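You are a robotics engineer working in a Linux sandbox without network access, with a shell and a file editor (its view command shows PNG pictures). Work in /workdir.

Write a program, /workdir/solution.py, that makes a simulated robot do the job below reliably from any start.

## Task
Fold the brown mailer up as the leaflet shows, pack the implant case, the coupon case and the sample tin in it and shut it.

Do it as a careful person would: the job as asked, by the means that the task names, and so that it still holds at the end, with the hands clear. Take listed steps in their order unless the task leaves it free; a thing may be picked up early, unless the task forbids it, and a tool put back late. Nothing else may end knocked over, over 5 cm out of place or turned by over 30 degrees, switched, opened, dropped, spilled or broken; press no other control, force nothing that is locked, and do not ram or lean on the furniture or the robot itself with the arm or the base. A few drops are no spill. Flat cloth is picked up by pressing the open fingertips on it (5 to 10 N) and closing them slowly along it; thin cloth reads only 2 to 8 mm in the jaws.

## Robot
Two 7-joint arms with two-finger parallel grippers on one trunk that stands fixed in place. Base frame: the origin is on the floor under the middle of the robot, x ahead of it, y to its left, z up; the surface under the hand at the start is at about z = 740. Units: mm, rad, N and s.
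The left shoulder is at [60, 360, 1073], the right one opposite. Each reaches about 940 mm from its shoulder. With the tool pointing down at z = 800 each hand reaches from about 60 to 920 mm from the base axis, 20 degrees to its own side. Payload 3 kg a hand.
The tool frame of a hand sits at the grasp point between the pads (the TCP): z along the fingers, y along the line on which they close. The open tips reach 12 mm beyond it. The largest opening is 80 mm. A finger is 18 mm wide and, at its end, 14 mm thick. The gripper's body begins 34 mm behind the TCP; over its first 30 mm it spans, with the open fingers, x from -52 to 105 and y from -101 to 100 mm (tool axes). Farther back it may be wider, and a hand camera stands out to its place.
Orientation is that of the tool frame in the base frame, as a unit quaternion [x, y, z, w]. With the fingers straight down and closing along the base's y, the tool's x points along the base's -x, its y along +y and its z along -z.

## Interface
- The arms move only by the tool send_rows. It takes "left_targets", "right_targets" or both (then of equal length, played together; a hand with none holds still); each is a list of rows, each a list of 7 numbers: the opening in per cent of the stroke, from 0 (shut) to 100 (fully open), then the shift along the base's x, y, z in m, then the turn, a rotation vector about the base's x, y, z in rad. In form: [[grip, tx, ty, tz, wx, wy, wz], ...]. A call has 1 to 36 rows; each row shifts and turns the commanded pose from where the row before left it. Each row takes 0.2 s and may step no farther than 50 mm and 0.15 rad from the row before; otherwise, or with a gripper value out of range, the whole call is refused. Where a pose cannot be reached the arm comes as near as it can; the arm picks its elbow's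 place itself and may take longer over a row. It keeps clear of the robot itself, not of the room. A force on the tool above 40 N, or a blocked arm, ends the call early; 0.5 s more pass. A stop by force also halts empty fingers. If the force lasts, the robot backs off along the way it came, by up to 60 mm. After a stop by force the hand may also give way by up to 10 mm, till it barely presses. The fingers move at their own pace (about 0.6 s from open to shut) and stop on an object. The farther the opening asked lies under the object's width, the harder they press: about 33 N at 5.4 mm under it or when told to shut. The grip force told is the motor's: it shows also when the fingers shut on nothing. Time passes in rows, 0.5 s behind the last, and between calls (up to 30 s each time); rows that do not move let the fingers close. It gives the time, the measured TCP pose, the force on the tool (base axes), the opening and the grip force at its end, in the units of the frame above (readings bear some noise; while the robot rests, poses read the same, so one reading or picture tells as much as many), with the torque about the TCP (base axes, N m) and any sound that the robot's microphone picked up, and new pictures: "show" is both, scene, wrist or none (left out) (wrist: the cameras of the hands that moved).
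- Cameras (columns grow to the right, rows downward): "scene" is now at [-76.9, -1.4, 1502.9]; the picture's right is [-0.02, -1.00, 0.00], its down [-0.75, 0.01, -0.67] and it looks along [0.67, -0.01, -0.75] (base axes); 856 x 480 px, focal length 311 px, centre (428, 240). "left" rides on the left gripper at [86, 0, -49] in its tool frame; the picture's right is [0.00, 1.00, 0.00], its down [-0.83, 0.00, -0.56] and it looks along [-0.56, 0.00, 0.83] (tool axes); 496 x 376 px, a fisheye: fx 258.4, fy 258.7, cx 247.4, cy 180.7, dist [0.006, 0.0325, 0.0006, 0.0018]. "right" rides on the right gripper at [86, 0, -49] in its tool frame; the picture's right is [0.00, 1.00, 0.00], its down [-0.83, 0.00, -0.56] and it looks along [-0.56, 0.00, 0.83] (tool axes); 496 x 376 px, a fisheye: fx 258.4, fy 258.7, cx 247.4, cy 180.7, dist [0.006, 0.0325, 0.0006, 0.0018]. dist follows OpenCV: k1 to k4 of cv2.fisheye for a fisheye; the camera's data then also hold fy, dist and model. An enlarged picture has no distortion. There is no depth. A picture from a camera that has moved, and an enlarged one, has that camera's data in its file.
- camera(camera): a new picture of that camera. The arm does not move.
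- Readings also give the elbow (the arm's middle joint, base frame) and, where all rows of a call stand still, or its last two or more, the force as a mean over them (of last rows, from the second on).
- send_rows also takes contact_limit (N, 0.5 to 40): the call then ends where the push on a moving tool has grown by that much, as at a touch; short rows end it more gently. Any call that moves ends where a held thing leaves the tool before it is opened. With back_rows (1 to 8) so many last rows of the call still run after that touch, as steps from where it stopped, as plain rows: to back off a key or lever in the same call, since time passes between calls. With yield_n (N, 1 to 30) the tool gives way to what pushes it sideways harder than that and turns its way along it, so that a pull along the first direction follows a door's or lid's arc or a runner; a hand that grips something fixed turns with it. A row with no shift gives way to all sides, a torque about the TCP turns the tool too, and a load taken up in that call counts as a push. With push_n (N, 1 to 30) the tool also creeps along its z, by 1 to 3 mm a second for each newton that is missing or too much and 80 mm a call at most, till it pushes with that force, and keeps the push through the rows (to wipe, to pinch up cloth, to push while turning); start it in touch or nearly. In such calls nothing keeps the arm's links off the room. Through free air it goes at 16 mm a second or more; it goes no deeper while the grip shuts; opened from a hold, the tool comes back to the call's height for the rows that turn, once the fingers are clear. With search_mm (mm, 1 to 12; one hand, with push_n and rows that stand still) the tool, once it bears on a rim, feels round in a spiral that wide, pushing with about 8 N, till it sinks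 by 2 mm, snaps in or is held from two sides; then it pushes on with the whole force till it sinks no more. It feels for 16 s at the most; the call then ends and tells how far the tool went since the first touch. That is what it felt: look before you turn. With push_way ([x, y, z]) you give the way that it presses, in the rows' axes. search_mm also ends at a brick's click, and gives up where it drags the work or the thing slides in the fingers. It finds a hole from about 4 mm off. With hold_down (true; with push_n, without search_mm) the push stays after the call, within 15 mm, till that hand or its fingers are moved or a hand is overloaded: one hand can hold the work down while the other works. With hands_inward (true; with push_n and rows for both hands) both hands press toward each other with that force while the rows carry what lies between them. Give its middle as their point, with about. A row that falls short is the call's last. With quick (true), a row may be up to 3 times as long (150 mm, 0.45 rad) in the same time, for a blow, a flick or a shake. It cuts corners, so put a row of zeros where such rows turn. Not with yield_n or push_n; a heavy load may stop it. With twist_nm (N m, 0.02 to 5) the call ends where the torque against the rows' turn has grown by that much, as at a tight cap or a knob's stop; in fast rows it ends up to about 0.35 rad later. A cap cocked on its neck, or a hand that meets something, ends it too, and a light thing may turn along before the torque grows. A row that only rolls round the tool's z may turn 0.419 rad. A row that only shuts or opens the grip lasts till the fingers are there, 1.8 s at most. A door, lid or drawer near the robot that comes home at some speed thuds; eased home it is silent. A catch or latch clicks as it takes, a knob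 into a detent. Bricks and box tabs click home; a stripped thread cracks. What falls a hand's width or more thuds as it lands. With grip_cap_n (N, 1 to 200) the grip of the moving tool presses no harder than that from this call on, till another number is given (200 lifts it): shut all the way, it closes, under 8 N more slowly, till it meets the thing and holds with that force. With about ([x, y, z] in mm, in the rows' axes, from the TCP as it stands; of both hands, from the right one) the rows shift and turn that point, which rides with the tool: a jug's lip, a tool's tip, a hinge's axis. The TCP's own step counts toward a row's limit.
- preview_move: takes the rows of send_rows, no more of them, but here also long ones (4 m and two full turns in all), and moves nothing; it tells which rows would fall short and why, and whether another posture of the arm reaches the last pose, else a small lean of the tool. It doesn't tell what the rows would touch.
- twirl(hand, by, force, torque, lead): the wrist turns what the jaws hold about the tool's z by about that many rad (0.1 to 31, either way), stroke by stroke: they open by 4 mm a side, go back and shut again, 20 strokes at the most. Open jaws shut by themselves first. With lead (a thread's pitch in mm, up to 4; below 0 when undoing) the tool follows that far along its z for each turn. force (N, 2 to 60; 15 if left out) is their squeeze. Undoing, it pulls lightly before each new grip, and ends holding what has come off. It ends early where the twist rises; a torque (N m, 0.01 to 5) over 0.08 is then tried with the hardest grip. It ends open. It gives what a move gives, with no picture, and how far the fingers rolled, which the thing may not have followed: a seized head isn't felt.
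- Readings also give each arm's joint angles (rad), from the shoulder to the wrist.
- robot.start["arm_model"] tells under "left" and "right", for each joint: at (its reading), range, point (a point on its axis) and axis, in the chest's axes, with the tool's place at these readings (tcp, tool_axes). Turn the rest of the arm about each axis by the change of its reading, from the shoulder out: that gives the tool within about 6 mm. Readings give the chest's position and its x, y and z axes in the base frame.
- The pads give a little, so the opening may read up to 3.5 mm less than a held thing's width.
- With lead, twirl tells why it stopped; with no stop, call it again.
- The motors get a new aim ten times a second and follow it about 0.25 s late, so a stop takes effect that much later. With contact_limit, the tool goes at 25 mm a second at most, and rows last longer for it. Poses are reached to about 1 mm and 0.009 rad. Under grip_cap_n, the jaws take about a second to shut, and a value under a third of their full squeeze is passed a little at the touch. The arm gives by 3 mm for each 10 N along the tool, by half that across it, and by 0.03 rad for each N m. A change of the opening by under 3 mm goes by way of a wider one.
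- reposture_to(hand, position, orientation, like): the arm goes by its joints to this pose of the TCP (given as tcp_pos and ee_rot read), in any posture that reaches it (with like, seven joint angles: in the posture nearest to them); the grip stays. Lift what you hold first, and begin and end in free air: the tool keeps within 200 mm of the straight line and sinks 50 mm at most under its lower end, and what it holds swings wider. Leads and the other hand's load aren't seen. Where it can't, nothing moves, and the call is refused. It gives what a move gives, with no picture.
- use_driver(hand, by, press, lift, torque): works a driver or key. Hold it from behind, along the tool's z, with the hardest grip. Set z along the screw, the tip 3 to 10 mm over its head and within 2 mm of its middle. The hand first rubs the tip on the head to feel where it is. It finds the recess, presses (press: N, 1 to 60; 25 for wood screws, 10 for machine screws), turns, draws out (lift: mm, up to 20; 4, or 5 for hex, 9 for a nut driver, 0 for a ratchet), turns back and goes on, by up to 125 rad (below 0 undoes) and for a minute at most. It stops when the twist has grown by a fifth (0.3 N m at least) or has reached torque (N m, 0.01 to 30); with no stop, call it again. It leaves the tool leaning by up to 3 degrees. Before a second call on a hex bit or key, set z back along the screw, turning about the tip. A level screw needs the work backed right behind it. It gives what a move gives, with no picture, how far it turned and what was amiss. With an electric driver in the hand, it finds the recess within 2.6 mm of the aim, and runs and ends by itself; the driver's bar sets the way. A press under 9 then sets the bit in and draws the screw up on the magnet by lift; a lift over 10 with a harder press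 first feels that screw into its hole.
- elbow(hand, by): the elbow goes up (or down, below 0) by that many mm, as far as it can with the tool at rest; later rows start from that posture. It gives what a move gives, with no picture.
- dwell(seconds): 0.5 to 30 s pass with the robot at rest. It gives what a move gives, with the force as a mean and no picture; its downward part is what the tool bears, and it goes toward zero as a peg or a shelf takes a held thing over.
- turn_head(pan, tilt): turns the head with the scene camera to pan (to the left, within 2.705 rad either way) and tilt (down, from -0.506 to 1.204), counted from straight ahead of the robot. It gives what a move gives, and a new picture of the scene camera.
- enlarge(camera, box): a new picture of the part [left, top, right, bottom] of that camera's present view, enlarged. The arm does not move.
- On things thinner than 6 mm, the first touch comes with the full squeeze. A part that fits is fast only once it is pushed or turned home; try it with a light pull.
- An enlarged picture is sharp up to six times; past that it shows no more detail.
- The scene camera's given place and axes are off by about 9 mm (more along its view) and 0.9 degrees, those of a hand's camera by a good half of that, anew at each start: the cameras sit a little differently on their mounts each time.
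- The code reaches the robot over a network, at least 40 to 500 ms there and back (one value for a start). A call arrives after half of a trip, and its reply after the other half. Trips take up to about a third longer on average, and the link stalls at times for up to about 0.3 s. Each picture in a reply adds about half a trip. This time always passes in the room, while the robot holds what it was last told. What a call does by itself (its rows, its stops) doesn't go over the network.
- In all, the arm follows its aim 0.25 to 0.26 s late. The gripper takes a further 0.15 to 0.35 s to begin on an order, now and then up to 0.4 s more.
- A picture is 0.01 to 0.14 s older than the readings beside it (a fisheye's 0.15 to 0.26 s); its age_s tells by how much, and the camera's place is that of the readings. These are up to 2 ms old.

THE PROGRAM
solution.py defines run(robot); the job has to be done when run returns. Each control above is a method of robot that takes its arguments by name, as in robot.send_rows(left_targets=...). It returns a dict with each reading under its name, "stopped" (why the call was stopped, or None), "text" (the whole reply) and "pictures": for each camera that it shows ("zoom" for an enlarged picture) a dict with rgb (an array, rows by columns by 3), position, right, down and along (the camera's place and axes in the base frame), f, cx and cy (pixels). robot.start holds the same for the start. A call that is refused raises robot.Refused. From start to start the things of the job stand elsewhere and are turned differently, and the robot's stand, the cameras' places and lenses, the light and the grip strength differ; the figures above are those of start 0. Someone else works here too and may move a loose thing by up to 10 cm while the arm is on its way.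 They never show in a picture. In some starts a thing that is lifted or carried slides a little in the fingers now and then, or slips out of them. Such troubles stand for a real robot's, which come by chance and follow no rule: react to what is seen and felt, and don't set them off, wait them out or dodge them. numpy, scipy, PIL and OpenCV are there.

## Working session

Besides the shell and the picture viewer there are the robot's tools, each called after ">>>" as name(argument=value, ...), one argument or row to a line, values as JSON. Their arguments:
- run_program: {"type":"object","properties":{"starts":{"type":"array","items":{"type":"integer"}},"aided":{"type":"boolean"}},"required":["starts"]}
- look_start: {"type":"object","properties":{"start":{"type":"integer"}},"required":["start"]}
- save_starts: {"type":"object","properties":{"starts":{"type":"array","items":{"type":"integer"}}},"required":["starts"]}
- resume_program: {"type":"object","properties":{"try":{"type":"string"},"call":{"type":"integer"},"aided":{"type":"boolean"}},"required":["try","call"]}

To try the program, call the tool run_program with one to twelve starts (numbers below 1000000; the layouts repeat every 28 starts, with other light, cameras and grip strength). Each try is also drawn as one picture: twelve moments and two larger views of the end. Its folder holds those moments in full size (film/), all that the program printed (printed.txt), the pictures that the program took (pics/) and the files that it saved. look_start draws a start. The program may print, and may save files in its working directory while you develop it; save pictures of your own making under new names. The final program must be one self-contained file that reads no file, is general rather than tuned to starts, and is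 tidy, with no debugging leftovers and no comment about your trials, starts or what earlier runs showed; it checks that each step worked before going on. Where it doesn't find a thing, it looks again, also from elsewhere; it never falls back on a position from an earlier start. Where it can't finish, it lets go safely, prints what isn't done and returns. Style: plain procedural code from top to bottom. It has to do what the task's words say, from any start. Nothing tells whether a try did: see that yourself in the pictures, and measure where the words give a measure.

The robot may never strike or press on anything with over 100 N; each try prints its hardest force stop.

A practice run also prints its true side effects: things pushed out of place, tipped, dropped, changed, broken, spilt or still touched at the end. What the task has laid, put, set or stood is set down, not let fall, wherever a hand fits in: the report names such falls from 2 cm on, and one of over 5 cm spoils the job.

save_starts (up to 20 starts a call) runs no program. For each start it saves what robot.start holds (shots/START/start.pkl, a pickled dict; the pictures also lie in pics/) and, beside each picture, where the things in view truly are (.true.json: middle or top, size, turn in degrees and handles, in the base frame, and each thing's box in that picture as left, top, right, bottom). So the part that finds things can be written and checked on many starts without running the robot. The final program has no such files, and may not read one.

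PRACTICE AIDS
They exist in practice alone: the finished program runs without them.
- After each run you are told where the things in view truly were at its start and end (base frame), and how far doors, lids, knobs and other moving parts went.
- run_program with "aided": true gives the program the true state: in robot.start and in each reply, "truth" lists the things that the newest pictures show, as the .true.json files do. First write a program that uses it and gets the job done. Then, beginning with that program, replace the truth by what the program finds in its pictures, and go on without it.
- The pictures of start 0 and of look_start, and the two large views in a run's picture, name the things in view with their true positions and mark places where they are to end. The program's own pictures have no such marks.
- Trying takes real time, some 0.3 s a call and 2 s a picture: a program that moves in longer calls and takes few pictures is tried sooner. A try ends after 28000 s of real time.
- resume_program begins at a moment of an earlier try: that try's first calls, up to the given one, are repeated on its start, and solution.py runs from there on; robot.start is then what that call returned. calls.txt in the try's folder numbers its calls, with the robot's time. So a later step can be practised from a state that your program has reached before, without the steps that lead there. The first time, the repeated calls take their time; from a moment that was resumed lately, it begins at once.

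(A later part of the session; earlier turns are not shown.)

```bash
cd /workdir && cat src/b_vision.py
```

```text
# ---------------------------------------------------------------- the cameras

def take(camera, reply):
    return dict(reply['pictures'][camera], camera='scene' if camera == 'zoom' else camera)


def mounted(picture, fix=None):
    """The camera's true place and axes; fix is its mount's shift (mm) and turn (mrad) in its own axes."""
    fix = S['mount'][picture['camera']] if fix is None else fix
    axes = np.array([picture['right'], picture['down'], picture['along']]).T
    return picture['position'] + axes @ fix[:3], axes @ Rot.from_rotvec(fix[3:] / 1000).as_matrix()


def project(picture, points, fix=None):
    origin, axes = mounted(picture, fix)
    x, y, z = np.moveaxis((points - origin) @ axes, -1, 0)
    scale = 1 / np.maximum(z, 1)
    if picture.get('model') == 'fisheye':
        radius = np.hypot(x, y) + 1e-9
        angle = np.minimum(np.arctan2(radius, z), 1.5)
        scale = angle * np.polyval([*picture['dist'][::-1], 1], angle ** 2) / radius
    return np.stack([picture['cx'] + picture['f'] * x * scale,
                     picture['cy'] + picture.get('fy', picture['f']) * y * scale], -1)


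def sample(image, pixels):
    return cv2.remap(image, pixels.astype(np.float32), None, cv2.INTER_LINEAR)


def close_up(points, margin):
    """An enlarged picture of the scene camera that takes in these points."""
    scene = S['scene']
    size = vec(*scene['rgb'].shape[1::-1])
    pixels = project(scene, np.array(points))
    span = np.ptp(pixels, axis=0) + 2 * margin * scene['f'] / 900
    span = size * min(0.99, max(span / size))
    corner = np.clip((pixels.min(0) + pixels.max(0) - span) / 2, 0, size - span)
    return take('zoom', call('enlarge', camera='scene', box=[int(n) for n in (*corner, *(corner + span))]))


def hand_view(hand, path=()):
    return take(hand, move(hand, list(path) + [(list(path) or [here(hand)])[-1]], show='wrist'))


def tints(picture):
    """How much redder and how much greener than blue each pixel is, against the table's grey."""
    colour = np.log(cv2.GaussianBlur(picture['rgb'].astype(np.float32), (0, 0), 0.7) + 4)
    red, green = colour[..., 0] - colour[..., 2], colour[..., 1] - colour[..., 2]
    pale = colour[..., 1] > np.median(colour[..., 1]) - 0.2
    counts, edges = np.histogram(red[pale], 38, (-0.4, 0.36))
    grey = pale & (np.abs(red - edges[np.convolve(counts, [1, 2, 1], 'same').argmax()] - 0.01) < 0.05)
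    return red - np.median(red[grey]), green - np.median(green[grey])


def brownness(picture):
    """Above 0 where the picture shows card."""
    red, green = tints(picture)
    return np.minimum(red - 0.27, 3 * green - 0.6 * red)


def fill_hull(image, pixels):
    hull = cv2.convexHull(np.round(np.clip(pixels, -9000, 9000) * 8).astype(np.int32))
    cv2.fillConvexPoly(image, hull, 1, shift=3)


def block(xs, ys, zs):
    return np.array([(x, y, z) for x in xs for y in ys for z in zs], float)


def hidden(picture):
    """The pixels that the robot's arms and hands may cover."""
    mask = np.zeros(picture['rgb'].shape[:2], np.uint8)
    ball = block(*[(-1, 0, 1)] * 3)
    ball /= np.maximum(1, np.linalg.norm(ball, axis=1))[:, None]
    for hand in SIDE:
        position, rotation = measured(hand)
        jaw = width(hand) / 2
        parts = [block((-12, 12), (s * (jaw - 3), s * (jaw + 22)), (15,)) for s in (-1, 1)]
        parts = [np.vstack([part, part * (1.2, 1, 0) + (0, np.sign(part[-1, 1]) * 4, -36)]) for part in parts]
        if picture['camera'] != hand:
            parts += [block((-27, 34), (-106, 106), (-110, -31)), block((-58, 0), (-32, 32), (-112, -50)),
                      block((20, 116), (-28, 28), (-112, -26))]
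        parts = [position + rotation.apply(part) for part in parts]
        if picture['camera'] == 'scene':
            points, axes, _, _ = forward(hand, vec(*reading(hand, 'joint angles')))
            back = rotation.apply([0, 0, -1])
            for a, b, radius in ((points[3] + 0.3 * (points[4] - points[3]), points[4], 66), (points[4], position + 207 * back, 66),
                                 ((points[3] + points[4]) / 2 + 40 * axes[5], points[4] + 80 * axes[5], 66),
                                 (position + 250 * back, position + 140 * back, 60)):
                parts.append(np.vstack([a + radius * ball, b + radius * ball]))
        for part in parts:
            fill_hull(mask, project(picture, part))
    return mask > 0


def ground(centre, half, height, pitch=1.0):
    """A level grid of points; rows run along x and columns along y."""
    xs, ys = (np.arange(c - h, c + h, pitch) for c, h in zip(centre, np.broadcast_to(half, 2)))
    return np.stack(np.broadcast_arrays(xs[:, None], ys, TABLE + height), -1)


# ---------------------------------------------------------------- measuring the mailer

def rim_points():
    """Points along each panel's outline, on both faces, and the next point of each."""
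    points, following, start = {}, [], 0
    for name, (_, _, _, outline) in PANELS.items():
        corners = np.array(outline, float)
        loop = np.vstack([np.linspace(a, b, int(np.linalg.norm(b - a) / 5) + 1, endpoint=False)
                          for a, b in zip(corners, np.roll(corners, -1, 0))])
        points[name] = np.vstack([np.c_[loop, np.full(len(loop), depth)] for depth in (0, 3)])
        for _ in range(2):
            following += list(start + np.roll(np.arange(len(loop)), -1))
            start += len(loop)
    return points, np.array(following)


RIMS, FOLLOWING = rim_points()
RIM_ENDS = np.cumsum([len(RIMS[name]) for name in PANELS])[:-1]


def card_points(box):
    points = np.vstack([RIMS[name] @ rotation.T + shift for name, (rotation, shift) in frames(box).items()])
    return points @ rodrigues((0, 0, 1), np.radians(box['yaw'])).T + (box['x'], box['y'], TABLE)


def card_pixels(picture, box):
    """The keys 0 to 5 of box, where present, add to the camera's mount."""
    fix = S['mount'][picture['camera']] + [box.get(k, 0) for k in range(6)]
    return project(picture, card_points(box), fix)


def silhouette(pixels, shape, scale=1.0):
    mask = np.zeros((int(shape[0] * scale), int(shape[1] * scale)), np.uint8)
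    for panel in np.split((pixels + 0.5) * scale - 0.5, RIM_ENDS):
        fill_hull(mask, panel)
    return mask


def match_outline(picture, brown, covered, box, reach):
    """Pair points of the model's outline with the nearest border of the card across it."""
    pixels = card_pixels(picture, box)
    along = pixels[FOLLOWING] - pixels
    middle = pixels + along / 2
    normal = along[:, ::-1] * (1, -1) / (np.linalg.norm(along, axis=1)[:, None] + 1e-9)
    model = silhouette(pixels, brown.shape, 3)
    across = sample(model, 3 * (middle[:, None] + normal[:, None] * vec(-2.5, -0.8, 0.8, 2.5)[:, None]) + 1)
    outward = (across[:, 1] > 0) & ~across[:, 2:].any(1)
    inward = (across[:, 2] > 0) & ~across[:, :2].any(1)
    normal[inward] *= -1
    framed = np.all((middle > 6) & (middle < vec(*brown.shape[::-1]) - 7), axis=1)
    index = np.flatnonzero((outward | inward) & framed & (sample(covered, middle[:, None])[:, 0] == 0))
    require(len(index) > 20, 'the mailer is hidden')
    offsets = np.arange(-reach, reach + 3.01, 0.5)
    rays = middle[index, None] + normal[index, None] * offsets[:, None]
    profile = sample(brown, rays)
    outside = np.lib.stride_tricks.sliding_window_view(profile[:, 1:] <= 0, 6, axis=1).all(2)
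    border = (profile[:, :-6] > 0) & outside & (sample(covered, rays[:, :-6]) == 0)
    nearest = np.where(border, np.abs(offsets[:-6]), 999).argmin(1)
    rows = np.flatnonzero(border.any(1))
    inner, outer = profile[rows, nearest[rows]], profile[rows, nearest[rows] + 1]
    found = middle[index[rows]] + normal[index[rows]] * (offsets[nearest[rows]] + 0.5 * inner / (inner - outer))[:, None]
    return index[rows], found, normal[index[rows]], len(index)


def misfit(picture, box, matches):
    index, found, normal, _ = matches
    pixels = card_pixels(picture, box)
    return np.sum(((pixels[index] + pixels[FOLLOWING[index]]) / 2 - found) * normal, axis=1)


def fit_roughly(picture, brown, covered, box, spread):
    """Vary one value at a time until the model covers the card in the picture."""
    card, unseen = (cv2.resize(np.float32(m), None, fx=0.25, fy=0.25, interpolation=cv2.INTER_AREA)
                    for m in (brown > 0, covered))
    best = dict(box)

    def cost(guess):
        wrong = np.abs(silhouette(card_pixels(picture, guess), brown.shape, 0.25) - card) * (1 - unseen)
        return wrong.sum() + 4 * sum(((guess[k] - box[k]) / spread[k]) ** 2 for k in spread)

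    lowest = cost(best)
    for stride in (1.5, 0.8, 0.4, 0.2):
        for key in spread:
            for change in (stride * spread[key], -stride * spread[key]):
                while (trial := cost({**best, key: best[key] + change})) < lowest:
                    best[key], lowest = best[key] + change, trial
    return best


def fit_card(picture, box, spread):
    """Fit the values named in spread. Returns them, the share of the outline that fits, and the matches."""
    brown, covered = brownness(picture), hidden(picture).astype(np.uint8)
    keys, sigma = list(spread), vec(*spread.values())
    start = vec(*(box[k] for k in keys))
    box = fit_roughly(picture, brown, covered, box, spread)
    for reach in (14, 10, 7, 5, 4, 3, 3):
        matches = match_outline(picture, brown, covered, box, reach)
        error = misfit(picture, box, matches)
        slopes = np.stack([(misfit(picture, {**box, k: box[k] + 0.1}, matches) - error) * 10 for k in keys], 1)
        weight = 0.2 / (1 + (4 * error / reach) ** 2)
        drift = vec(*(box[k] for k in keys)) - start
        change = np.linalg.solve(slopes.T * weight @ slopes + np.diag(sigma ** -2),
                                 -slopes.T @ (weight * error) - drift / sigma ** 2)
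        box.update(zip(keys, start + drift + change))
    return box, np.sum(np.abs(misfit(picture, box, matches)) < 1.5) / matches[3], matches


def look(expected=None):
    """Measure the mailer anew; expected gives a guess for the folds that have just been worked."""
    BOX.update(expected or {})
    folds = {k: 12 if k in (expected or {}) else 3 for k in FOLDS if BOX[k] or k in (expected or {})}
    for margin, doubt in ((35, 1), (130, 2.5)):
        picture = close_up(card_points(BOX), margin)
        spread = {'x': 6 * doubt ** 2, 'y': 6 * doubt ** 2, 'yaw': 2.5 * doubt, **{k: s * doubt for k, s in folds.items()}}
        box, share, _ = fit_card(picture, BOX, spread)
        if share > 0.6:
            BOX.update(box)
            return picture
    raise Trouble('the mailer does not look as it should')


def find_blank(picture):
    """Find the flat blank anywhere on the table."""
    grid = ground((550, 0), (450, 600), 2, 4)
    card = (sample(brownness(picture), project(picture, grid)) > 0).astype(np.uint8)
    count, labels, stats, _ = cv2.connectedComponentsWithStats(card)
    require(count > 1 and stats[1:, 4].max() * 16 > 50000, 'no blank is to be seen')
    card = labels == 1 + stats[1:, 4].argmax()
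    best = None
    for yaw in range(-270, 90, 4):
        box = {**dict.fromkeys(FOLDS, 0), 'x': 550, 'y': 0, 'yaw': yaw}
        model = silhouette((card_points(box) - grid[0, 0])[:, 1::-1] / 4, card.shape) > 0
        shift = np.argwhere(card).mean(0) - np.argwhere(model).mean(0)
        wrong = np.sum(np.roll(model, np.round(shift).astype(int), (0, 1)) != card)
        if best is None or wrong < best[0]:
            best = wrong, {**box, 'x': 550 + 4 * shift[0], 'y': 4 * shift[1]}
    box, share, _ = fit_card(picture, best[1], {'x': 10, 'y': 10, 'yaw': 3})
    require(share > 0.3, 'the blank is not clearly seen')
    BOX.update(box)


def calibrate():
    """Find how the cameras sit on their mounts from several views of the flat blank."""
    loose = dict(enumerate((6, 6, 6, 10, 10, 10)))
    views = []

    def add(picture):
        _, share, matches = fit_card(picture, {**BOX, **dict.fromkeys(loose, 0)},
                                     {'x': 12, 'y': 12, 'yaw': 2, **loose})
        require(share > 0.6, 'a view of the blank is unclear')
        views.append((picture, matches))

    for hand, azimuths in (('left', (100, 240)), ('right', (-100,))):
        for azimuth in azimuths:
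            place = world(0, 40, 250) + 110 * vec(cos(azimuth), sin(azimuth), 0)
            place[0] = min(place[0], 600)
            travel(hand, pose(place, spin('z', azimuth - 180) * DOWN))
            add(hand_view(hand))
        rest(hand)
    add(close_up(card_points(BOX), 40))
    cameras = list(S['mount'])

    def errors(values):
        mounts = dict(zip(cameras, values[3:].reshape(3, 6)))
        out = [values[3:] / np.tile([4, 4, 4, 8, 8, 8], 3) * 1.5]
        for picture, matches in views:
            change = mounts[picture['camera']] - S['mount'][picture['camera']]
            out.append(misfit(picture, {**dict(zip(('x', 'y', 'yaw'), values)), **dict(enumerate(change))}, matches))
        return np.concatenate(out)

    fit = least_squares(errors, np.r_[BOX['x'], BOX['y'], BOX['yaw'], np.zeros(18)], loss='soft_l1')
    mounts = fit.x[3:].reshape(3, 6)
    require(np.median(np.abs(fit.fun)) < 0.8 and np.abs(mounts[:, :3]).max() < 25, 'the views do not agree')
    S['mount'] = dict(zip(cameras, mounts))
    BOX.update(zip(('x', 'y', 'yaw'), fit.x))
    return [picture for picture, _ in views]
```

```bash
cd /workdir && cat src/c_items.py src/e_run.py src/hook.py
```

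```text
# ---------------------------------------------------------------- measuring the table and the things to pack

def find_edge(pictures):
    """The x of the table's near edge, from hand cameras that look down from over the table."""
    found = []
    for picture in pictures:
        origin, _ = mounted(picture)
        grid = ground(((origin[0] + 170) / 2, BOX['y']), ((origin[0] - 170) / 2, 260), 0)
        pixels = project(picture, grid)
        light = sample(picture['rgb'].astype(np.float32).mean(2), pixels)
        card = sample(np.float32((brownness(picture) > 0) | hidden(picture)), pixels) > 0
        spoilt = cv2.dilate(np.uint8(card | (light == 0)), np.ones((15, 15), np.uint8)) > 0
        light = cv2.GaussianBlur(light / np.percentile(light[~spoilt], 90), (0, 0), 1.5)
        ahead = np.roll(light, -5, axis=0)
        step = np.where(spoilt | (ahead < 0.8), 0, cv2.Sobel(light, cv2.CV_32F, 0, 1) / 8)
        found += list(grid[step.argmax(0), 0, 0][step.max(0) > 0.025])
    require(len(found) > 80, "the table's edge is not seen")
    found = np.array(found)
    crowd = (np.abs(found[:, None] - found) < 3).sum(1)
    return found[np.abs(found - found[crowd.argmax()]) < 3].mean()


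def item_colour(picture, name):
    """The pixels that have the colour of a case, or of the red band on the tin's label."""
    red, green = tints(picture)
    if name == 'implant case':
        return (red < -0.55) & (green < -0.12)
    if name == 'coupon case':
        return (green - red > 0.55) & (green > 0)
    return (red > 0.16) & (red - green > 0.7 * red)


def fit_case(points, name, origin, level):
    """Fit a case to the points of its colour, laid out at the height of its top."""
    length, breadth, height = ITEMS[name]
    ways = np.c_[cos(np.arange(0, 360, 10)), sin(np.arange(0, 360, 10))]
    reach = (points @ ways.T).max(0)
    shrink = 1 - height / (origin[2] - TABLE - level + height)
    middle, best = (points.min(0) + points.max(0)) / 2, None
    for yaw in range(180):
        top = middle + spin('z', yaw).apply(block((2 - length / 2, length / 2 - 2), (2 - breadth / 2, breadth / 2 - 2), (0,)))[:, :2]
        corners = np.vstack([top, origin[:2] + (top - origin[:2]) * shrink])
        gap = reach - 2 - (corners @ ways.T).max(0)
        shift = 2 * gap @ ways / len(ways)
        error = np.hypot(np.std(gap - ways @ shift), gap.mean() / 2)
        if best is None or error < best[0]:
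            best = error, vec(*(middle + shift), yaw)
    return best


def fit_tin(points, picture, level):
    """The red band lies off the tin's middle; the printed part of the label shows which way."""
    middle, size, yaw = cv2.minAreaRect(points.astype(np.float32))
    if size[0] < size[1]:
        size, yaw = size[::-1], yaw + 90
    light = picture['rgb'].astype(np.float32).mean(2)
    contrast = []
    for side in (-1, 1):
        patch = spin('z', yaw).apply(block(np.arange(-13, 14), side * np.arange(6, 13), (0,))) + (*middle, TABLE + level)
        contrast.append(np.percentile(sample(light, project(picture, patch[None])), 85))
    side = 1 if contrast[1] > contrast[0] else -1
    error = np.hypot(size[0] - 33, size[1] - 7) / 3
    return error, vec(*(middle + side * 8.5 * vec(-sin(yaw), cos(yaw))), yaw)


def find_item(picture, name, centre=(550, 0), half=(400, 640), floor=0):
    """Where a thing lies (x, y, yaw of its length), or None if the picture does not show it whole."""
    level = floor + ITEMS[name][2]
    grid = ground(centre, half, level)
    mask = np.uint8(sample(np.float32(item_colour(picture, name)), project(picture, grid)) > 0.5)
    count, labels, stats, _ = cv2.connectedComponentsWithStats(cv2.dilate(mask, np.ones((5, 5), np.uint8)))
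    fits = []
    for label in range(1, count):
        if 150 < stats[label, 4] < 9000:
            points = grid[(labels == label) & (mask > 0)][:, :2]
            fits.append(fit_tin(points, picture, level) if name == 'sample tin'
                        else fit_case(points, name, mounted(picture)[0], level))
    error, place = min(fits, key=lambda fit: fit[0], default=(99, None))
    return place if error < 3 else None


def survey():
    """Look over the working part of the table and note where the things lie. Returns those seen."""
    picture = close_up([(S['edge'], -560, TABLE), (S['edge'], 560, TABLE), (S['edge'] + 480, 0, TABLE)], 0)
    seen = {name: place for name in ITEMS if name not in S['packed'] and (place := find_item(picture, name)) is not None}
    S['items'].update(seen)
    S['survey'] = picture
    return seen


def locate(name):
    """Find a thing on the table: with the scene camera, else with each hand's camera in turn."""
    rest_both()
    if name in survey():
        return
    for hand in sorted(SIDE, key=lambda side: SIDE[side] * S['items'].get(name, (0, 0))[1]):
        for x, y in ((170, 430), (170, 200), (380, 400), (380, 150)):
            travel(hand, pose(vec(min(S['edge'] + x, 700), -SIDE[hand] * y, TABLE + 300), DOWN))
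            place = find_item(hand_view(hand), name)
            if place is not None:
                S['items'][name] = place
                return
        rest(hand)
    raise Trouble(f'the {name} is not to be seen')


# ---------------------------------------------------------------- handling the things to pack

GRIP_DEPTH = 10         # how far the fingertips reach down a thing's sides


def turn_across(name, place):
    """How far a hand with its camera toward the robot must turn to close across a thing's breadth."""
    if name != 'sample tin':
        return (place[2] + 90) % 180 - 90
    others = [other[:2] for key, other in S['items'].items() if key != name and key not in S['packed']]

    def room(turn):
        fingers = [place[:2] + side * 47 * vec(-sin(turn), cos(turn)) for side in (-1, 1)]
        return min([70] + [np.linalg.norm(finger - other) for finger in fingers for other in others])
    return max((0, 30, -30, 60, -60, 90), key=room)


def pick(name):
    """Take a thing by its top and lift it a little. Returns the hand."""
    locate(name)
    hand = 'left' if S['items'][name][1] > 0 else 'right'
    top = TABLE + ITEMS[name][2]
    for attempt in range(6):
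        place = S['items'][name]
        over = pose(vec(*place[:2], top + 55), spin('z', turn_across(name, place)) * DOWN, 80)
        near = np.linalg.norm(measured(hand)[0] - over[0]) < 130
        seen = find_item(hand_view(hand, paced(25, over) if near else travel(hand, over)), name, place[:2], 170)
        if seen is None:
            locate(name)
        elif np.linalg.norm(seen[:2] - place[:2]) > 7 or name != 'sample tin' and abs(sin(seen[2] - place[2])) > 0.1:
            S['items'][name] = seen
        else:
            break
    else:
        raise Trouble(f'the hand did not get over the {name}')
    move(hand, paced(20, drawn_back(over, -35)))
    reply = move(hand, paced(5, pose(vec(*place[:2], top - GRIP_DEPTH + TIP), over[1])), contact_limit=6)
    require(not reply['stopped'], f'a finger met something beside the {name}')
    grip(hand, 0)
    S['carrying'] = hand
    carry(name, paced(8, shifted(here(hand), z=25)))
    return hand


def carry(name, path):
    hand = S['carrying']
    move(hand, path)
    require(abs(width(hand) - ITEMS[name][1] + 1) < 4, f'the {name} is not in the fingers')


def set_down(hand, goal, play_mm=25):
    """Lower what the hand holds until it bears or the goal is reached, and let go."""
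    move(hand, paced(4, goal), contact_limit=4)
    S['carrying'] = None
    grip(hand, width(hand) + play_mm, 3)


def distances(points, place):
    return np.linalg.norm(np.array(points)[:, :2] - place[:2], axis=1)


def free_spot(name, needed):
    """A bare place on the table near a thing, off the ground that is needed and away from the others."""
    picture, place = S['survey'], S['items'][name]
    light = np.log(cv2.GaussianBlur(picture['rgb'].astype(np.float32), (0, 0), 1.5) + 4)
    others = [other for key, other in S['items'].items() if key != name]
    spots = []
    for spot in block(np.arange(max(S['edge'] + 80, 400), 700, 20), np.sign(place[1]) * np.arange(200, 436, 15), (0,)):
        patch = sample(light, project(picture, ground(spot[:2], 55, 0, 4)))
        roughness = max(np.abs(np.diff(patch, axis=axis)).max() for axis in (0, 1))
        if distances(needed, spot).min() > np.hypot(*ITEMS[name][:2]) / 2 + 35 and distances(others, spot).min() > 115:
            spots.append((np.linalg.norm(spot[:2] - place[:2]) + 3000 * max(0, roughness - 0.06), *spot[:2]))
    require(spots, f'there is no free place for the {name}')
    return min(spots)[1:]


def make_room(needed):
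    """Set aside each thing that lies on the ground marked by these points."""
    survey()
    for _ in range(6):
        names = [name for name, place in S['items'].items()
                 if distances(needed, place).min() < np.hypot(*ITEMS[name][:2]) / 2 + 12]
        if not names:
            return
        name = max(names, key=lambda key: abs(S['items'][key][1]))
        hand = pick(name)
        spot, height = free_spot(name, needed), TABLE + ITEMS[name][2] - GRIP_DEPTH + TIP
        carry(name, paced(20, pose(vec(*spot, height + 25), DOWN), pose(vec(*spot, height + 10), DOWN)))
        set_down(hand, pose(vec(*spot, height - 1), DOWN))
        S['items'][name] = vec(*spot, 0)
        rest(hand)
        survey()
    raise Trouble('things still lie in the way')


# ---------------------------------------------------------------- the job

def back_off():
    """After a step that failed: set down what is carried, take the hands away and measure the mailer."""
    hand, S['carrying'] = S['carrying'], None
    if hand and width(hand) > 30:
        set_down(hand, shifted(here(hand), z=6 - tip_height(hand)), 10)
    rest_both()
    if 'edge' in S:
        look()


def attempt(task, step, *arguments):
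    """Do a step, and try it again if it does not work."""
    S['task'] = task
    for tries_left in (2, 1, 0):
        try:
            return step(*arguments)
        except (Trouble, S['robot'].Refused) as trouble:
            print(f'Trying to {task}: {trouble}.')
            back_off()
            require(tries_left, str(trouble))


def run(robot):
    S.clear()
    S.update(robot=robot, reply=robot.start, aim={}, carrying=None, items={}, packed=[], holds=dict.fromkeys(SIDE),
             mount={camera: np.zeros(6) for camera in ('scene', *SIDE)})
    BOX.update(dict.fromkeys(FOLDS, 0), x=500, y=0, yaw=-90)
    S['opening'] = {hand: min(80, width(hand)) for hand in SIDE}
    read_arm_models(robot.start)
    for hand in SIDE:
        take_aim_from_readings(hand)
    try:
        attempt('find the blank and the things', measure_room)
        attempt("slide the blank to the table's edge", slide_to_edge)
        attempt('start the back crease', start_back_wall)
        attempt('fold the front wall', fold_front_wall)
        attempt('raise the back wall', raise_back_wall)
        attempt('fold the back wall', fold_back_wall)
        attempt('slide the mailer in from the edge', slide_to_work_place)
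        for hand in SIDE:
            attempt(f'fold the {hand} back ear', fold_back_ear, hand)
            attempt(f'fold the {hand} front ear', fold_front_ear, hand)
        for hand in SIDE:
            attempt(f'start the {hand} wall', start_side_wall, hand)
        attempt('lock the left wall', lock_left_wall)
        attempt('lock the right wall', lock_right_wall)
        for hand in SIDE:
            attempt(f'seat the {hand} wall', seat_side_wall, hand)
        attempt('pack the implant case', pack, 'implant case', -24, 3)
        attempt('pack the coupon case', pack, 'coupon case', 29, 3)
        attempt('pack the sample tin', pack, 'sample tin', -18, 21)
        attempt('shut the lid', shut_lid)
        print('The mailer is folded, packed and shut.')
    except (Trouble, robot.Refused) as trouble:
        print(f"Not done: I could not {S['task']} ({trouble}), nor do the steps after it.")


# ======== development hook (not part of the final program)
import pickle, base64, time, copy, traceback
np.set_printoptions(precision=1, suppress=True, linewidth=220)
D = {'n': 0, 'truth': {}, 'k': 0}
NAMES = {'front wall': 'front', 'back wall': 'back', 'lid': 'lid', 'tuck flap': 'tuck'}
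for _s in SIDE:
    NAMES.update({_s + ' front ear': _s + ' front ear', _s + ' back ear': _s + ' back ear', _s + ' outer wall': _s + ' wall', _s + ' wall top': _s + ' strip', _s + ' inner wall': _s + ' inner wall', _s + ' lid wing': _s + ' wing'})
def short(k):
    return {'front': 'F', 'back': 'B', 'lid': 'Lid', 'tuck': 'T'}.get(k) or (k if ' ' not in k else {'front ear': 'eF', 'back ear': 'eB', 'wall': 'o', 'strip': 't', 'inner wall': 'i', 'wing': 'w'}[k.split(' ', 1)[1]] + k[0].upper())
def true_box(T):
    out = {}
    for t in T:
        if t['name'] == 'brown mailer': out.update(x=t['centre'][0], y=t['centre'][1], yaw=t['yaw'], tilt=t['tilt'], z=t['centre'][2])
        elif 'now' in t: out[NAMES[t['name'].replace('brown mailer ', '')]] = t['now']
    return out
def hands():
    if not BOX: return ''
    return ' '.join('|%s %s F%s w%.1f' % (h[0], in_box(measured(h)[0] + measured(h)[1].apply([0, 0, TIP])), force(h), width(h)) for h in SIDE)
def log(*a):
    open('log.txt', 'a').write(' '.join(map(str, a)) + '\n')
_call = call
def call(control, **kw):
    D['n'] += 1
    try: r = _call(control, **kw)
    except S['robot'].Refused as e: log('#%d' % D['n'], control, 'REFUSED', str(e)[:200]); D['n'] -= 0; raise
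    import sys
    f = sys._getframe(1)
    while f.f_code.co_name in ('play', 'move', 'grip', 'travel', 'push_down', 'hold_down', 'ease', 'close_up', 'call', 'hand_view', 'carry', 'skim'): f = f.f_back
    extra = [l[:150] for l in r['text'].split('\n') if not any(l.startswith(k) for k in ('clock', 'left_', 'right_', 'chest', 'head pan', 'left joints', 'right joints', 'stops so far'))]
    log('#%d t=%.0f %s:%d %s' % (D['n'], S['reply']['clock'], f.f_code.co_name, f.f_lineno, '' if control == 'send_rows' else control[:6]), hands() if control != 'enlarge' else '', *(['>', extra] if extra and control != 'enlarge' else []))
    if r.get('pictures'):
        D['truth'] = r.get('truth', [])
        pics = {k: dict(p, rgb=cv2.imencode('.png', p['rgb'])[1]) for k, p in r['pictures'].items()}
        pickle.dump({'pics': pics, 'reply': {k: v for k, v in S['reply'].items() if k != 'pictures'}, 'truth': D['truth'], 'BOX': dict(BOX), 'mount': S['mount'], 'arm': S['arm'], 'who': f.f_code.co_name, 'look': D.get('look'), 'edge': S.get('edge')}, open('view_%03d.pkl' % D['n'], 'wb'))
    return r
def compare(tag=''):
    T = true_box(D['truth'])
    if 'x' not in T: log('    ', tag, 'seen', {short(k): round(float(v), 1) for k, v in BOX.items() if v}); return
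    e = in_box(vec(T['x'], T['y'], TABLE))
    log('    ', tag, 'at %.0f %.0f %.0f err u%.1f v%.1f yaw%.1f' % (BOX['x'], BOX['y'], BOX['yaw'], e[0], e[1], T['yaw'] - BOX['yaw']), 'tilt%s' % T['tilt'] if T['tilt'] else '',
        ' '.join('%s=%.0f/%.0f' % (short(k), T[k], BOX[k]) for k in FOLDS if k in T and (abs(T[k]) > 2.5 or abs(BOX[k]) > 2.5)))
_fit_card = fit_card
def fit_card(*a):
    out = _fit_card(*a); D['share'] = out[1], out[2][3]; return out
_look = look
def look(*a, **k):
    D['look'] = a
    try: return _look(*a, **k)
    finally: compare('share %.2f/%d' % D.get('share', (0, 0))); D['look'] = None
def spy(tag=''):
    close_up(card_points(BOX), 60); T = true_box(D['truth'])
    log('     SPY', tag, ' '.join('%s=%.0f' % (short(k), T[k]) for k in FOLDS if abs(T.get(k, 0)) > 2.5), *([in_box(vec(T['x'], T['y'], T['z'])), 'yaw', T['yaw'], 'tilt', T['tilt']] if 'x' in T else []))
def checkpoint(k, task):
    state = {'S': {a: v for a, v in S.items() if a not in ('robot', 'reply', 'survey')}, 'BOX': dict(BOX), 'n': D['n'], 'task': task}
    if 'scene' in S: state['S']['scene'] = dict(S['scene'], rgb=S['scene']['rgb'].shape)
    state['S']['aim'] = {h: (p, R.as_quat()) for h, (p, R) in S['aim'].items()}
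    pickle.dump(state, open('state_%02d.pkl' % k, 'wb')); log('== step', k, task, 'call', D['n'], 'real %.0f' % (time.time() - D['t0']))
def restore(blob):
    state = pickle.loads(base64.b64decode(blob)); S.update(state['S']); BOX.update(state['BOX']); D['n'] = state['n']
    S['scene']['rgb'] = np.zeros(S['scene']['rgb'], np.uint8)
    S['aim'] = {h: (p, Rot.from_quat(q)) for h, (p, q) in S['aim'].items()}
D['t0'] = time.time()
_attempt, _read_arm_models, _find_item, _require = attempt, read_arm_models, find_item, require
def read_arm_models(start):
    if 'blob' not in D: _read_arm_models(start)
def require(c, text):
    if not c: log('  !!', text)
    _require(c, text)
def find_item(picture, name, *a):
    r = _find_item(picture, name, *a); t = [t for t in D['truth'] if t['name'] == name]
    log('     item', name, r, *([t[0]['centre'], t[0]['yaw'], t[0]['tilt']] if t else []))
    return r
def attempt(task, step, *a):
    D['k'] += 1
    if D['k'] < D.get('from', 0): return
    if D['k'] == D.get('from'): restore(D['blob'])
    checkpoint(D['k'], task)
    if D['k'] > D['stop']: S['task'] = task; raise Trouble('dev stop')
    try: return _attempt(task, step, *a)
    except (Trouble, S['robot'].Refused): raise
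    except Exception: log(traceback.format_exc()); raise
```

```bash
cd /workdir && sed -n 1,260p src/d_steps.py
```

```text
# ---------------------------------------------------------------- the flat blank

def measure_room():
    rest_both()
    S['scene'] = take('scene', call('turn_head', pan=0, tilt=0.9))
    find_blank(S['scene'])
    pictures = calibrate()
    S['edge'] = find_edge([pictures[0], pictures[2]])
    survey()
    for name in ITEMS:
        if name not in S['items']:
            locate(name)


def box_place():
    return vec(BOX['x'], BOX['y'], BOX['yaw'])


def edge_place():
    """Where the blank lies with its front wall partly over the table's edge."""
    return vec(S['edge'] + 75, 50, -90)


def work_place():
    """Where both hands reach the mailer well."""
    return vec(np.clip(S['edge'] + 170, 450, 490), 0, -90)


def ground_needed(*places):
    """The ground that the card and the fingers beside it cover on the way through these places."""
    flat = card_points({'x': 0, 'y': 0, 'yaw': 0})[::3]
    flat = np.vstack([flat, block((-170, 170), (-95, 95), (0,)), block((-270, 270), (-10, 10), (0,))])
    return np.vstack([spin('z', yaw).apply(flat) + (x, y, 0) for start, end in zip(places, places[1:])
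                      for x, y, yaw in np.linspace(start, end, 12)])


def corner_finger(hand, place, way, gap, height):
    """The shut fingers in the corner between an ear and a side wall of a blank at this place."""
    s, turn = SIDE[hand], spin('z', place[2])
    point = vec(*place[:2], TABLE + TIP + height) + turn.apply([s * (146.4 + gap), -s * way * (66.5 + gap), 0])
    return pose(point, turn * spin('z', -90 - 90 * s) * DOWN, 0)


def slide_to_edge():
    """Push the blank to the table's edge with a fingertip in two opposite corners."""
    goal = edge_place()
    rest_both()
    make_room(ground_needed(box_place(), goal, work_place()))
    look()
    place, way = box_place(), 1 if BOX['yaw'] > goal[2] else -1
    heights = dict.fromkeys(SIDE, 2.0)

    def skim(places, gap):
        play({hand: paced(4, *(corner_finger(hand, p, way, gap, heights[hand]) for p in places)) for hand in SIDE})
        for hand in SIDE:
            heights[hand] += 0.7 * (1.4 - tip_height(hand))

    play({hand: travel(hand, corner_finger(hand, place, way, 8, 9)) for hand in SIDE})
    for gap in (8, 8, 8, 2, 2):
        skim([place], gap)
    for _ in range(4):
        error = goal - box_place()
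        if np.all(np.abs(error) < (4, 12, 2.5)):
            break
        count = int(max(np.linalg.norm(error[:2]) / 4, abs(error[2]) / 1.5)) + 1
        for first in range(0, count, 12):
            skim([place + error * k / count for k in range(first + 1, min(first + 12, count) + 1)], 2)
        place = place + error
        BOX.update(zip(('x', 'y', 'yaw'), goal))
        look()
    play({hand: paced(25, *(corner_finger(hand, place, way, gap, z) for gap, z in ((3, 8), (5, 100)))) for hand in SIDE})
    rest_both()
    look()
    require(np.all(np.abs(goal - box_place()) < (7, 25, 4)), "the blank is not at the table's edge")


def start_back_wall():
    """Tip the blank over the table's edge, get a finger under its far end and bend the back crease."""
    if abs(BOX['x'] - edge_place()[0]) > 7 or abs(BOX['yaw'] + 90) > 4:
        slide_to_edge()
    u, brink = -25, in_box(vec(S['edge'], BOX['y'], TABLE))[1]
    lever = brink + 111

    def presser(lean, tilt, above=0):
        point = (u, brink - lever * cos(tilt), 3 + above - lever * sin(tilt))
        return opened(pad_at(point, tool(0, 0, -lean), (0, -1), 0, 108), 80)

    def lifter(point, lean, depth):
        return pad_at(point, tool(180, 0, lean), (0, 1), depth)

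    play({'left': travel('left', lifter((u, 290, 12), 12, 0)), 'right': travel('right', presser(16, 0, 7))})
    move('right', [presser(16, tilt) for tilt in (-4, 0, 3, 6, 9, 12, 14)])
    move('left', paced(2.5, lifter((u, 273, 12), 12, 0)))
    move('right', [presser(*step) for step in ((12, 13), (8, 10), (5, 7), (2, 3), (0, 0), (-1.5, -3))])
    hold_down('right', 20, touching=True)
    S['holds']['right'] = 'front edge'
    radius, first = np.hypot(225.7, 30.1), np.degrees(np.arctan2(30.1, 225.7))

    def rim(angle, extra=0):
        reach = radius - min(4, (angle - first) / 4) + extra
        return vec(u, 51.5 + reach * cos(angle), 1.5 + reach * sin(angle))

    move('left', [lifter(rim(angle), 12, 20) for angle in np.arange(first + 2, 30, 2.5)]
         + [lifter(rim(angle), 12 * (65 - angle) / 35, 20) for angle in range(30, 66, 5)])
    move('left', paced(15, lifter(rim(45) + (0, 8, 0), 0, 20), lifter(rim(30) + (0, 12, 10), 0, 0),
                       lifter(rim(30) + (0, 12, 80), 0, 0)))
    rest_both()
    look({'back': 20})
    require(BOX['back'] > 12, 'the back wall has not begun to rise')


# ---------------------------------------------------------------- the front and back walls

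def pin_flap(hand, u, newtons, lean):
    """Hold the mailer down by the side flap that lies flat under this hand."""
    if S['holds'][hand] != ('flap', u):
        spot = tips_at((SIDE[hand] * u, 0, 8), side_tool(hand, lean), 60)
        move(hand, travel(hand, shifted(spot, z=22)) + paced(10, spot))
        hold_down(hand, newtons)
        S['holds'][hand] = ('flap', u)


def fold_front_wall():
    """Raise the front wall by its overhanging edge and press it far enough over to make it stand."""
    pin_flap('right', 155, 25, 18)
    rotation = tool(180, -8, -22)

    def pad(angle, radius, depth, off=0):
        point = vec(60, -51.5 - radius * cos(angle) - off * sin(angle), 1.5 + radius * sin(angle) - off * cos(angle))
        return pad_at(point, rotation, (0, -1), depth)

    move('left', travel('left', shifted(pad(0, 83, 22), z=30)) + paced(8, pad(0, 81, 22), pad(0, 71, 22)))
    move('left', [pad(angle, 71 - min(3, angle / 12), 22) for angle in range(3, 43, 3)])
    move('left', [pad(angle, 69, 20) for angle in range(48, 111, 6)] + [pad(angle, 54, 0, 1.5) for angle in range(114, 145, 6)])
    for angle in range(147, 169, 3):
        move('left', [pad(angle, 54, 0, 1.5)] * 2)
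        pressed = np.linalg.norm(force('left')) > 17
        if pressed:
            break
    move('left', [pad(back, 54, 0, 1.5) for back in range(angle - 10, 80, -10)])
    rest('left')
    look({'front': 86})
    require(pressed and BOX['front'] > 70, 'the front wall does not stand')


def raise_back_wall():
    """Swing the back wall and the lid upright by the tuck flap's edge."""
    pin_flap('right', 155, 25, 18)
    first = BOX['back']

    def pad(angle, radius):
        point = (30, 51.5 + radius * cos(angle), 1.5 + radius * sin(angle))
        return pad_at(point, tool(180, -5, 12 * min(1, (90 - angle) / 40)), (0, 1), 24)

    move('left', travel('left', pad(first, 244)))
    move('left', [pad(first, 238), pad(first, 233)]
         + [pad(angle, 231 - min(3, (angle - first) / 5)) for angle in np.arange(first + 3, 91, 4)] + [pad(90, 228)])
    move('left', [pad(angle, 229) for angle in range(84, 38, -7)])
    rest('left')
    look({'back': 42})
    require(BOX['back'] > 33, 'the back wall has not risen')


def astride(angles, point, azimuth, flip, opening=None):
    """A hand in the lid's plane, its fingertips at a point of the flat blank, its wrist toward an azimuth."""
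    rotation, shift = frames(angles)['lid']
    along, closing = -vec(cos(azimuth), sin(azimuth), 0), vec(0, 0, flip)
    axes = Rot.from_matrix(rotation @ np.c_[np.cross(closing, along), closing, along])
    return tips_at(rotation @ point + shift, heading() * axes, opening)


def lid_corner(back, lid):
    return astride({'back': back, 'lid': lid}, vec(-75.6, 197.1, 1.5), 140, -1)


def pinch_lid():
    corner = lid_corner(BOX['back'], BOX['lid'])
    move('left', travel('left', opened(drawn_back(corner, 110), 80)) + paced(20, corner))
    grip('left', 0, 5)
    require(1.5 < width('left') < 5, 'the lid is not in the fingers')


def release_lid():
    grip('left', 48)
    move('left', paced(20, drawn_back(here('left'), 100)))


def fold_back_wall():
    """Fold the back wall well over, with the lid bent away from it so that its weight is off the wall."""
    pin_flap('right', 155, 25, 18)
    pinch_lid()
    stops = np.array([(BOX['back'], BOX['lid']), (BOX['back'] + 7, min(BOX['lid'], -25)), (75, -50), (110, -80),
                      (135, -100), (144, -106), (87, -61)])
    for start, end in zip(stops, stops[1:]):
        count = int(np.abs(end - start).max() / 3.5) + 3
        move('left', [lid_corner(*angles) for angles in np.linspace(start, end, count)[1:]])
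    release_lid()
    rest('left')
    look({'back': 60, 'lid': -50})
    require(BOX['back'] > 50 and BOX['lid'] < -38, 'the back wall does not stand')


def over_front(hand, u, outer, inner, height=38, opening=None):
    """The jaws across the front wall, with the pads at these two values of v."""
    return tips_at((SIDE[hand] * u, (outer + inner) / 2, height), side_tool(hand), inner - outer if opening is None else opening)


def pinch_front(hand, u=62, height=38):
    """Hold the mailer by its front wall."""
    if S['holds'][hand] != ('front', u):
        move(hand, travel(hand, over_front(hand, u, -80, -25, 90)) + paced(20, over_front(hand, u, -80, -25, height)))
        move(hand, [over_front(hand, u, -53, -50, height, opening) for opening in (32, 16, 0, 0, 0, 0)])
        require(1.5 < width(hand) < 5, 'the front wall is not in the fingers')
        S['holds'][hand] = ('front', u)


def slide_to_work_place():
    goal = work_place()
    make_room(ground_needed(box_place(), goal))
    pinch_front('left', 35, 45)
    rest('right')
    BOX.update(zip(('x', 'y', 'yaw'), goal))
    move('left', paced(8, over_front('left', 35, -53, -50, 45, 0)))
    rest('left')
    look()
    require(np.all(np.abs(goal - box_place()) < (15, 15, 5)), 'the mailer is not at its place')


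# ---------------------------------------------------------------- the ears

def ear_fingers(hand, end, u, v, stop, height):
    """The outer finger at (u, v) sweeps an ear, while the inner one at v = stop props its wall."""
    s, angle = SIDE[hand], np.degrees(np.arcsin((v - stop) / 94))
    return tips_at((s * (u - 47 * cos(angle)), end * (v + stop) / 2, height), tool(-90 + s * end * angle), 80)


EAR_SWEEP = [(131, 80, 48, 36), (128, 60, 48, 38), (124, 38, 48, 38), (110, 22, 48, 38), (92, 20, 46, 38), (78, 28, 44, 38)]
EAR_RETREAT = [(84, 24, 38, 40), (104, 16, 34, 44), (124, 20, 30, 50)]


def sweep_ear(hand, end, stops):
    path = [ear_fingers(hand, end, *stop) for stop in stops]
    retreat = [ear_fingers(hand, end, *stop) for stop in EAR_RETREAT]
    move(hand, travel(hand, shifted(path[0], z=80)) + paced(20, path[0]))
    move(hand, paced(6, *path[1:]))
    move(hand, paced(10, *retreat) + paced(20, shifted(retreat[-1], z=76)))


def fold_back_ear(hand):
    pin_flap(OTHER[hand], 195, 20, 6)
    sweep_ear(hand, 1, [(162, 101, 39, 50), (162, 101, 66, 34), (134, 101, 66, 34), *EAR_SWEEP, (69, 38, 44, 38)])
    rest(hand)
    look({f'{hand} back ear': 71, 'back': 56})
    require(BOX[f'{hand} back ear'] > 50, f'the {hand} back ear is not folded in')


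def fold_front_ear(hand):
    """Sweep the ear in, then pinch it flat against the front wall so that it stays square."""
    pin_flap(OTHER[hand], 195, 20, 6)
    sweep_ear(hand, -1, [(131, 104, 39, 36), *EAR_SWEEP])
```

```bash
cd /workdir && sed -n 260,504p src/d_steps.py
```

```text
    sweep_ear(hand, -1, [(131, 104, 39, 36), *EAR_SWEEP])
    move(hand, paced(20, over_front(hand, 122, -82, -28, 130), over_front(hand, 122, -82, -28)))
    move(hand, paced(6, over_front(hand, 62, -82, -28)))
    move(hand, [over_front(hand, 62, -55 - 27 * k, -48 + 20 * k) for k in (0.8, 0.6, 0.4, 0.2, 0.1)]
         + [over_front(hand, 62, -53, -46, opening=0)] * 4)
    caught = 4.2 < width(hand) < 12
    move(hand, [over_front(hand, 62, -53.5, v) for v in (-44, -44, -40, -32, -24, -16, -8, 0, 8, 8)]
         + paced(20, over_front(hand, 62, -62, 8), over_front(hand, 62, -62, 8, 130)))
    rest(hand)
    look({f'{hand} front ear': 97})
    require(caught, f'the {hand} front ear is not folded in')


# ---------------------------------------------------------------- the side walls

def start_side_wall(hand):
    """Tilt the mailer by its front wall, get a finger under the side flap's end and swing the flap up."""
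    s, holder = SIDE[hand], OTHER[hand]
    rest(hand)
    if S['holds'][holder] != ('front', 62):
        rest(holder)
        look()
    make_room([world(s * u, 0, 0) for u in range(200, 271, 10)])
    pinch_front(holder)
    held = here(holder)

    def tilted(angle):
        return swung(held, (-s * 93.5, 0, 0), (0, -s, 0), angle)

    def pad(angle, radius, opening=80):
        point = (s * (93.5 + radius * cos(angle)), 0, 1.5 + radius * sin(angle))
        return pad_at(point, tool(-90, s * 15 * min(1, (90 - angle) / 40)), (s, 0), 22, opening)

    move(hand, travel(hand, shifted(pad(16, 165), z=110)))
    move(holder, [tilted(angle) for angle in (2, 4, 6, 8, 10)])
    move(hand, paced(20, pad(16, 165)))
    move(hand, paced(4, pad(18, 152), pad(20, 146)))
    play({hand: [pad(angle, 145) for angle in np.linspace(22, 40, 8)], holder: [tilted(angle) for angle in np.linspace(9, 0, 8)]})
    move(hand, [pad(angle, 143, opening) for angle, opening in np.linspace((44, 76), (85, 30), 10)])
    move(hand, [pad(angle, 143, 30) for angle in np.linspace(80, 36, 7)])
    rest(hand)
    look({f'{hand} wall': 35})
    require(BOX[f'{hand} wall'] > 25, f'the {hand} wall has not begun to rise')


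def across_side(hand, inner, height, span, v, lean):
    """The jaws across a side wall, the inner pad at u = inner."""
    return tips_at((SIDE[hand] * (inner + span / 2), v, height), tool(-90, 0, lean), span)


def stand_side_wall(hand, v, lean):
    """Push the side flap upright with the inner finger's back."""
    def at(angle):
        return across_side(hand, 109.5 + 145 * cos(angle), 145 * sin(angle) - 16.5, 46, v, lean)

    first = BOX[f'{hand} wall'] - 8
    move(hand, travel(hand, shifted(at(first), z=75)) + paced(20, at(first)))
    move(hand, [at(angle) for angle in np.linspace(first, 92, 17)])


def roll_side_wall(hand, v, lean):
    """Bend the flap over the ears and stroke its end down inside the mailer."""
    def over(angle, radius):
        return across_side(hand, 104 - radius * sin(angle) + 5 * cos(angle), 70 + radius * cos(angle) + 4 * sin(angle), 46, v, lean)

    def down(angle, radius):
        inner = 86.7 - radius * cos(angle) - 1.5 * sin(angle)
        return across_side(hand, inner, 70.5 - radius * sin(angle) + 1.5 * cos(angle), 95.5 - inner, v, lean)

    move(hand, [over(angle, 55) for angle in range(5, 46, 7)] + [over(angle, 52) for angle in range(50, 91, 8)])
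    move(hand, [down(angle, 36) for angle in range(0, 41, 8)] + [down(angle, 44) for angle in range(46, 65, 6)])
    ease(OTHER[hand], 2)


def latch_side_wall(hand, v, lean):
    """Squeeze the two layers together on the rise, then drag the inner one down till its tab clicks home."""
    def jaws(height, span, opening=None):
        return opened(across_side(hand, 95.2 - span, height, span, v, lean), opening or span)

    clicked = False
    for extra in (0, 2, 4):
        move(hand, [jaws(z + extra, span) for z, span in ((30, 29), (30, 26), (31, 23), (32, 20), (33.5, 17), (35, 14), (36.5, 11))]
             + [jaws(z + extra, 9, 7) for z in (38, 39, 40, 40, 40)])
        for z in (34, 30, 26, 22, 19) if width(hand) < 10.5 else ():
            clicked = 'click' in move(hand, [jaws(z + extra, 9, 7)] * 3)['text']
            if clicked or force(hand)[2] > 24:
                break
        move(hand, [jaws(32 + extra, 9, 7)] * 2 + [jaws(32 + extra, 29)] * 3)
        if clicked:
            break
    move(hand, lifted(hand, 110))
    return clicked


def latched(hand):
    return {f'{hand} wall': 90, f'{hand} strip': 81, f'{hand} inner wall': 99, f'{hand} front ear': 90, f'{hand} back ear': 90}


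def back_ear_grip(back):
    point = on_panel('right back ear', 121, 101.5, {'back': back, 'right back ear': 90})
    return pose(world(*point), tool(-90, 0, 96 - back))


def lock_left_wall():
    """The right hand holds the back wall up by its ear while the left hand rolls the left wall over."""
    pinch_front('left')
    ear = back_ear_grip(BOX['back'])
    move('right', travel('right', opened(shifted(ear, u=6, z=75), 48)) + paced(15, shifted(ear, u=6)))
    move('right', paced(3, opened(ear, 16)) + [opened(ear, 0)] * 4)
    require(1.5 < width('right') < 5, 'the back ear is not in the fingers')
    move('right', [back_ear_grip(back) for back in np.linspace(BOX['back'], 68, 12)])
    S['holds']['right'] = 'back ear'
    rest('left')
    hold_down('right', 8, touching=True)
    look({'back': 66, 'right back ear': 89})
    stand_side_wall('left', -28, -10)
    held = here('right')
    move('right', [swung(held, (0, 51.5, 1.5), (1, 0, 0), angle) for angle in np.linspace(2, 23, 8)])
    hold_down('right', 12, touching=True)
    roll_side_wall('left', -28, -10)
    clicked = latch_side_wall('left', -31, -6)
    rest_both()
    look({**latched('left'), 'back': 88, 'right back ear': 80})
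    require(clicked and BOX['left wall'] > 80, 'the left wall is not locked')


def press_top(hand, newtons, u, lean):
    spot = tips_at((SIDE[hand] * u, 0, 80), side_tool(hand, lean), 48)
    move(hand, travel(hand, shifted(spot, z=20)) + paced(10, spot))
    hold_down(hand, newtons)
    S['holds'][hand] = 'top'


def lock_right_wall():
    press_top('left', 10, 84, 20)
    stand_side_wall('right', 0, 0)
    roll_side_wall('right', 0, 0)
    clicked = latch_side_wall('right', 0, 0)
    rest_both()
    look(latched('right'))
    require(clicked and BOX['right wall'] > 80, 'the right wall is not locked')


def seat_side_wall(hand):
    """Press the wall's top flat, which drives the tab fully into its slot."""
    press_top(hand, 20, 80, 0)
    height = tip_height(hand)
    rest(hand)
    look({f'{hand} strip': 94, f'{hand} inner wall': 85})
    require(68 < height < 74, f'the {hand} wall is not seated')


# ---------------------------------------------------------------- packing and shutting

def pack(name, u, floor):
    """Put a thing into the mailer at u, on a floor of this height, as low as the hand's body allows."""
    rest_both()
    look()
    hand = pick(name)
    rotation, height = tool(-90), max(27.5, floor + ITEMS[name][2] - GRIP_DEPTH - 1)
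    low = tip_height(hand)
    carry(name, paced(25, *(tips_at(point, rotation) for point in (
        (SIDE[hand] * 230, 4, low), (SIDE[hand] * 210, 4, 100), (u, 4, 100)))))
    carry(name, paced(15, tips_at((u, 4, height + 12), rotation)))
    set_down(hand, tips_at((u, 4, height), rotation), 10)
    picture = hand_view(hand, lifted(hand, 130) + paced(20, tips_at((u, 45, 150), rotation)))
    place = find_item(picture, name, world(0, 0, 0)[:2], 130, floor)
    rest(hand)
    require(place is not None and np.all(np.abs(in_box(vec(*place[:2], 0))[:2]) < (70, 35)), f'the {name} is not in the mailer')
    S['packed'].append(name)


def lid_at(elevation):
    return {'back': 87, 'lid': elevation - 87}


def beside_wing(hand, u, ahead, span=56, opening=None):
    """The jaws astride the upright lid from the side, the front pad this far ahead of the lid's middle."""
    s = SIDE[hand]
    return astride(lid_at(90), vec(s * u, 180.5, 1.5 + ahead - span / 2), 90 - s * 75, -s, span if opening is None else opening)


def pinch_wing(hand, opening):
    """Stroke a wing forward and inward and press it toward the lid."""
    move(hand, travel(hand, beside_wing(hand, 175, -34)) + paced(20, beside_wing(hand, 120, -34)))
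    span = max(opening, 6)
    move(hand, [beside_wing(hand, 82 + 40 * cos(angle), 40 * sin(angle) - 14) for angle in range(-20, 91, 8)]
         + [beside_wing(hand, u, 26) for u in (78, 73, 68, 63, 58)]
         + [beside_wing(hand, 58, 1.5 + w / 2, w) for w in (48, 36, 24, 16)]
         + [beside_wing(hand, 58, span - 1.5, span, opening)] * 4)


def release_wing(hand):
    move(hand, [beside_wing(hand, 58, 4.5, 6, 50)] * 2 + [beside_wing(hand, 58, 26, 50)] * 2
         + [beside_wing(hand, u, 28, 50) for u in (66, 76, 90, 110, 140, 170)])


def round_tuck(elevation, fold, lean, depth):
    """One fingertip on the bent tuck flap, depth from its crease, and the other pad behind the lid."""
    angles = {**lid_at(elevation), 'tuck': fold}
    front, crease = on_panel('tuck', -5, 220 + depth, angles, 0), on_panel('lid', -5, 220, angles, 0)
    closing = vec(0, cos(lean), sin(lean))
    span = np.linalg.solve(np.c_[closing[1:], (cos(elevation), sin(elevation))], (crease - front)[1:])[0] + 1
    return tips_at(front + closing * span / 2, tool(180, 0, -lean), span)


def bend_tuck():
    crease = on_panel('lid', -5, 220, lid_at(90))

    def behind(fold):
        point = crease + 44 * vec(0, cos(90 + fold), sin(90 + fold))
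        return tips_at(point + (0, 22 + 14 * np.clip((95 - fold) / 15, 0, 1), 0), tool(180), 44)

    move('left', travel('left', shifted(behind(-25), z=50)) + paced(20, behind(-25)))
    move('left', [behind(fold) for fold in range(-15, 100, 8)] + [round_tuck(90, fold, 0, 44) for fold in (105, 112, 118, 122, 122)])


def on_lid(elevation, lean):
    return opened(pad_at(on_panel('lid', -5, 186, lid_at(elevation), 0), tool(180, 0, -lean), (0, 1), 0, 46), 48)


def shut_lid():
    """Stand the lid up, fold its wings and its tuck flap, and guide all three into the mailer."""
    rest_both()
    look()
    pinch_lid()
    move('left', [lid_corner(*angles) for angles in np.linspace((BOX['back'], BOX['lid']), (87, 3), 16)])
    S['holds']['left'] = 'lid'
    pinch_wing('right', 0)
    require(4 < width('right') < 9, 'the right wing is not folded')
    S['holds'].update(left=None, right='lid')
    release_lid()
    pinch_wing('left', 11)
    release_wing('left')
    bend_tuck()
    release_wing('right')
    rest('right')
    move('left', [round_tuck(e, 122 - 10 * (e - 90) / 55, (e - 90) / 3, 44 - 0.8 * max(0, e - 138)) for e in range(94, 151, 4)])
    move('left', [on_lid(elevation, min(19, 173 - elevation)) for elevation in range(153, 178, 3)])
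    move('left', [on_lid(180, -4), on_lid(182, -4)])
    rest('left')
    look({'lid': 91, 'tuck': 89, 'left wing': 90, 'right wing': 100})
    require(BOX['lid'] > 80, 'the lid is not shut')
```

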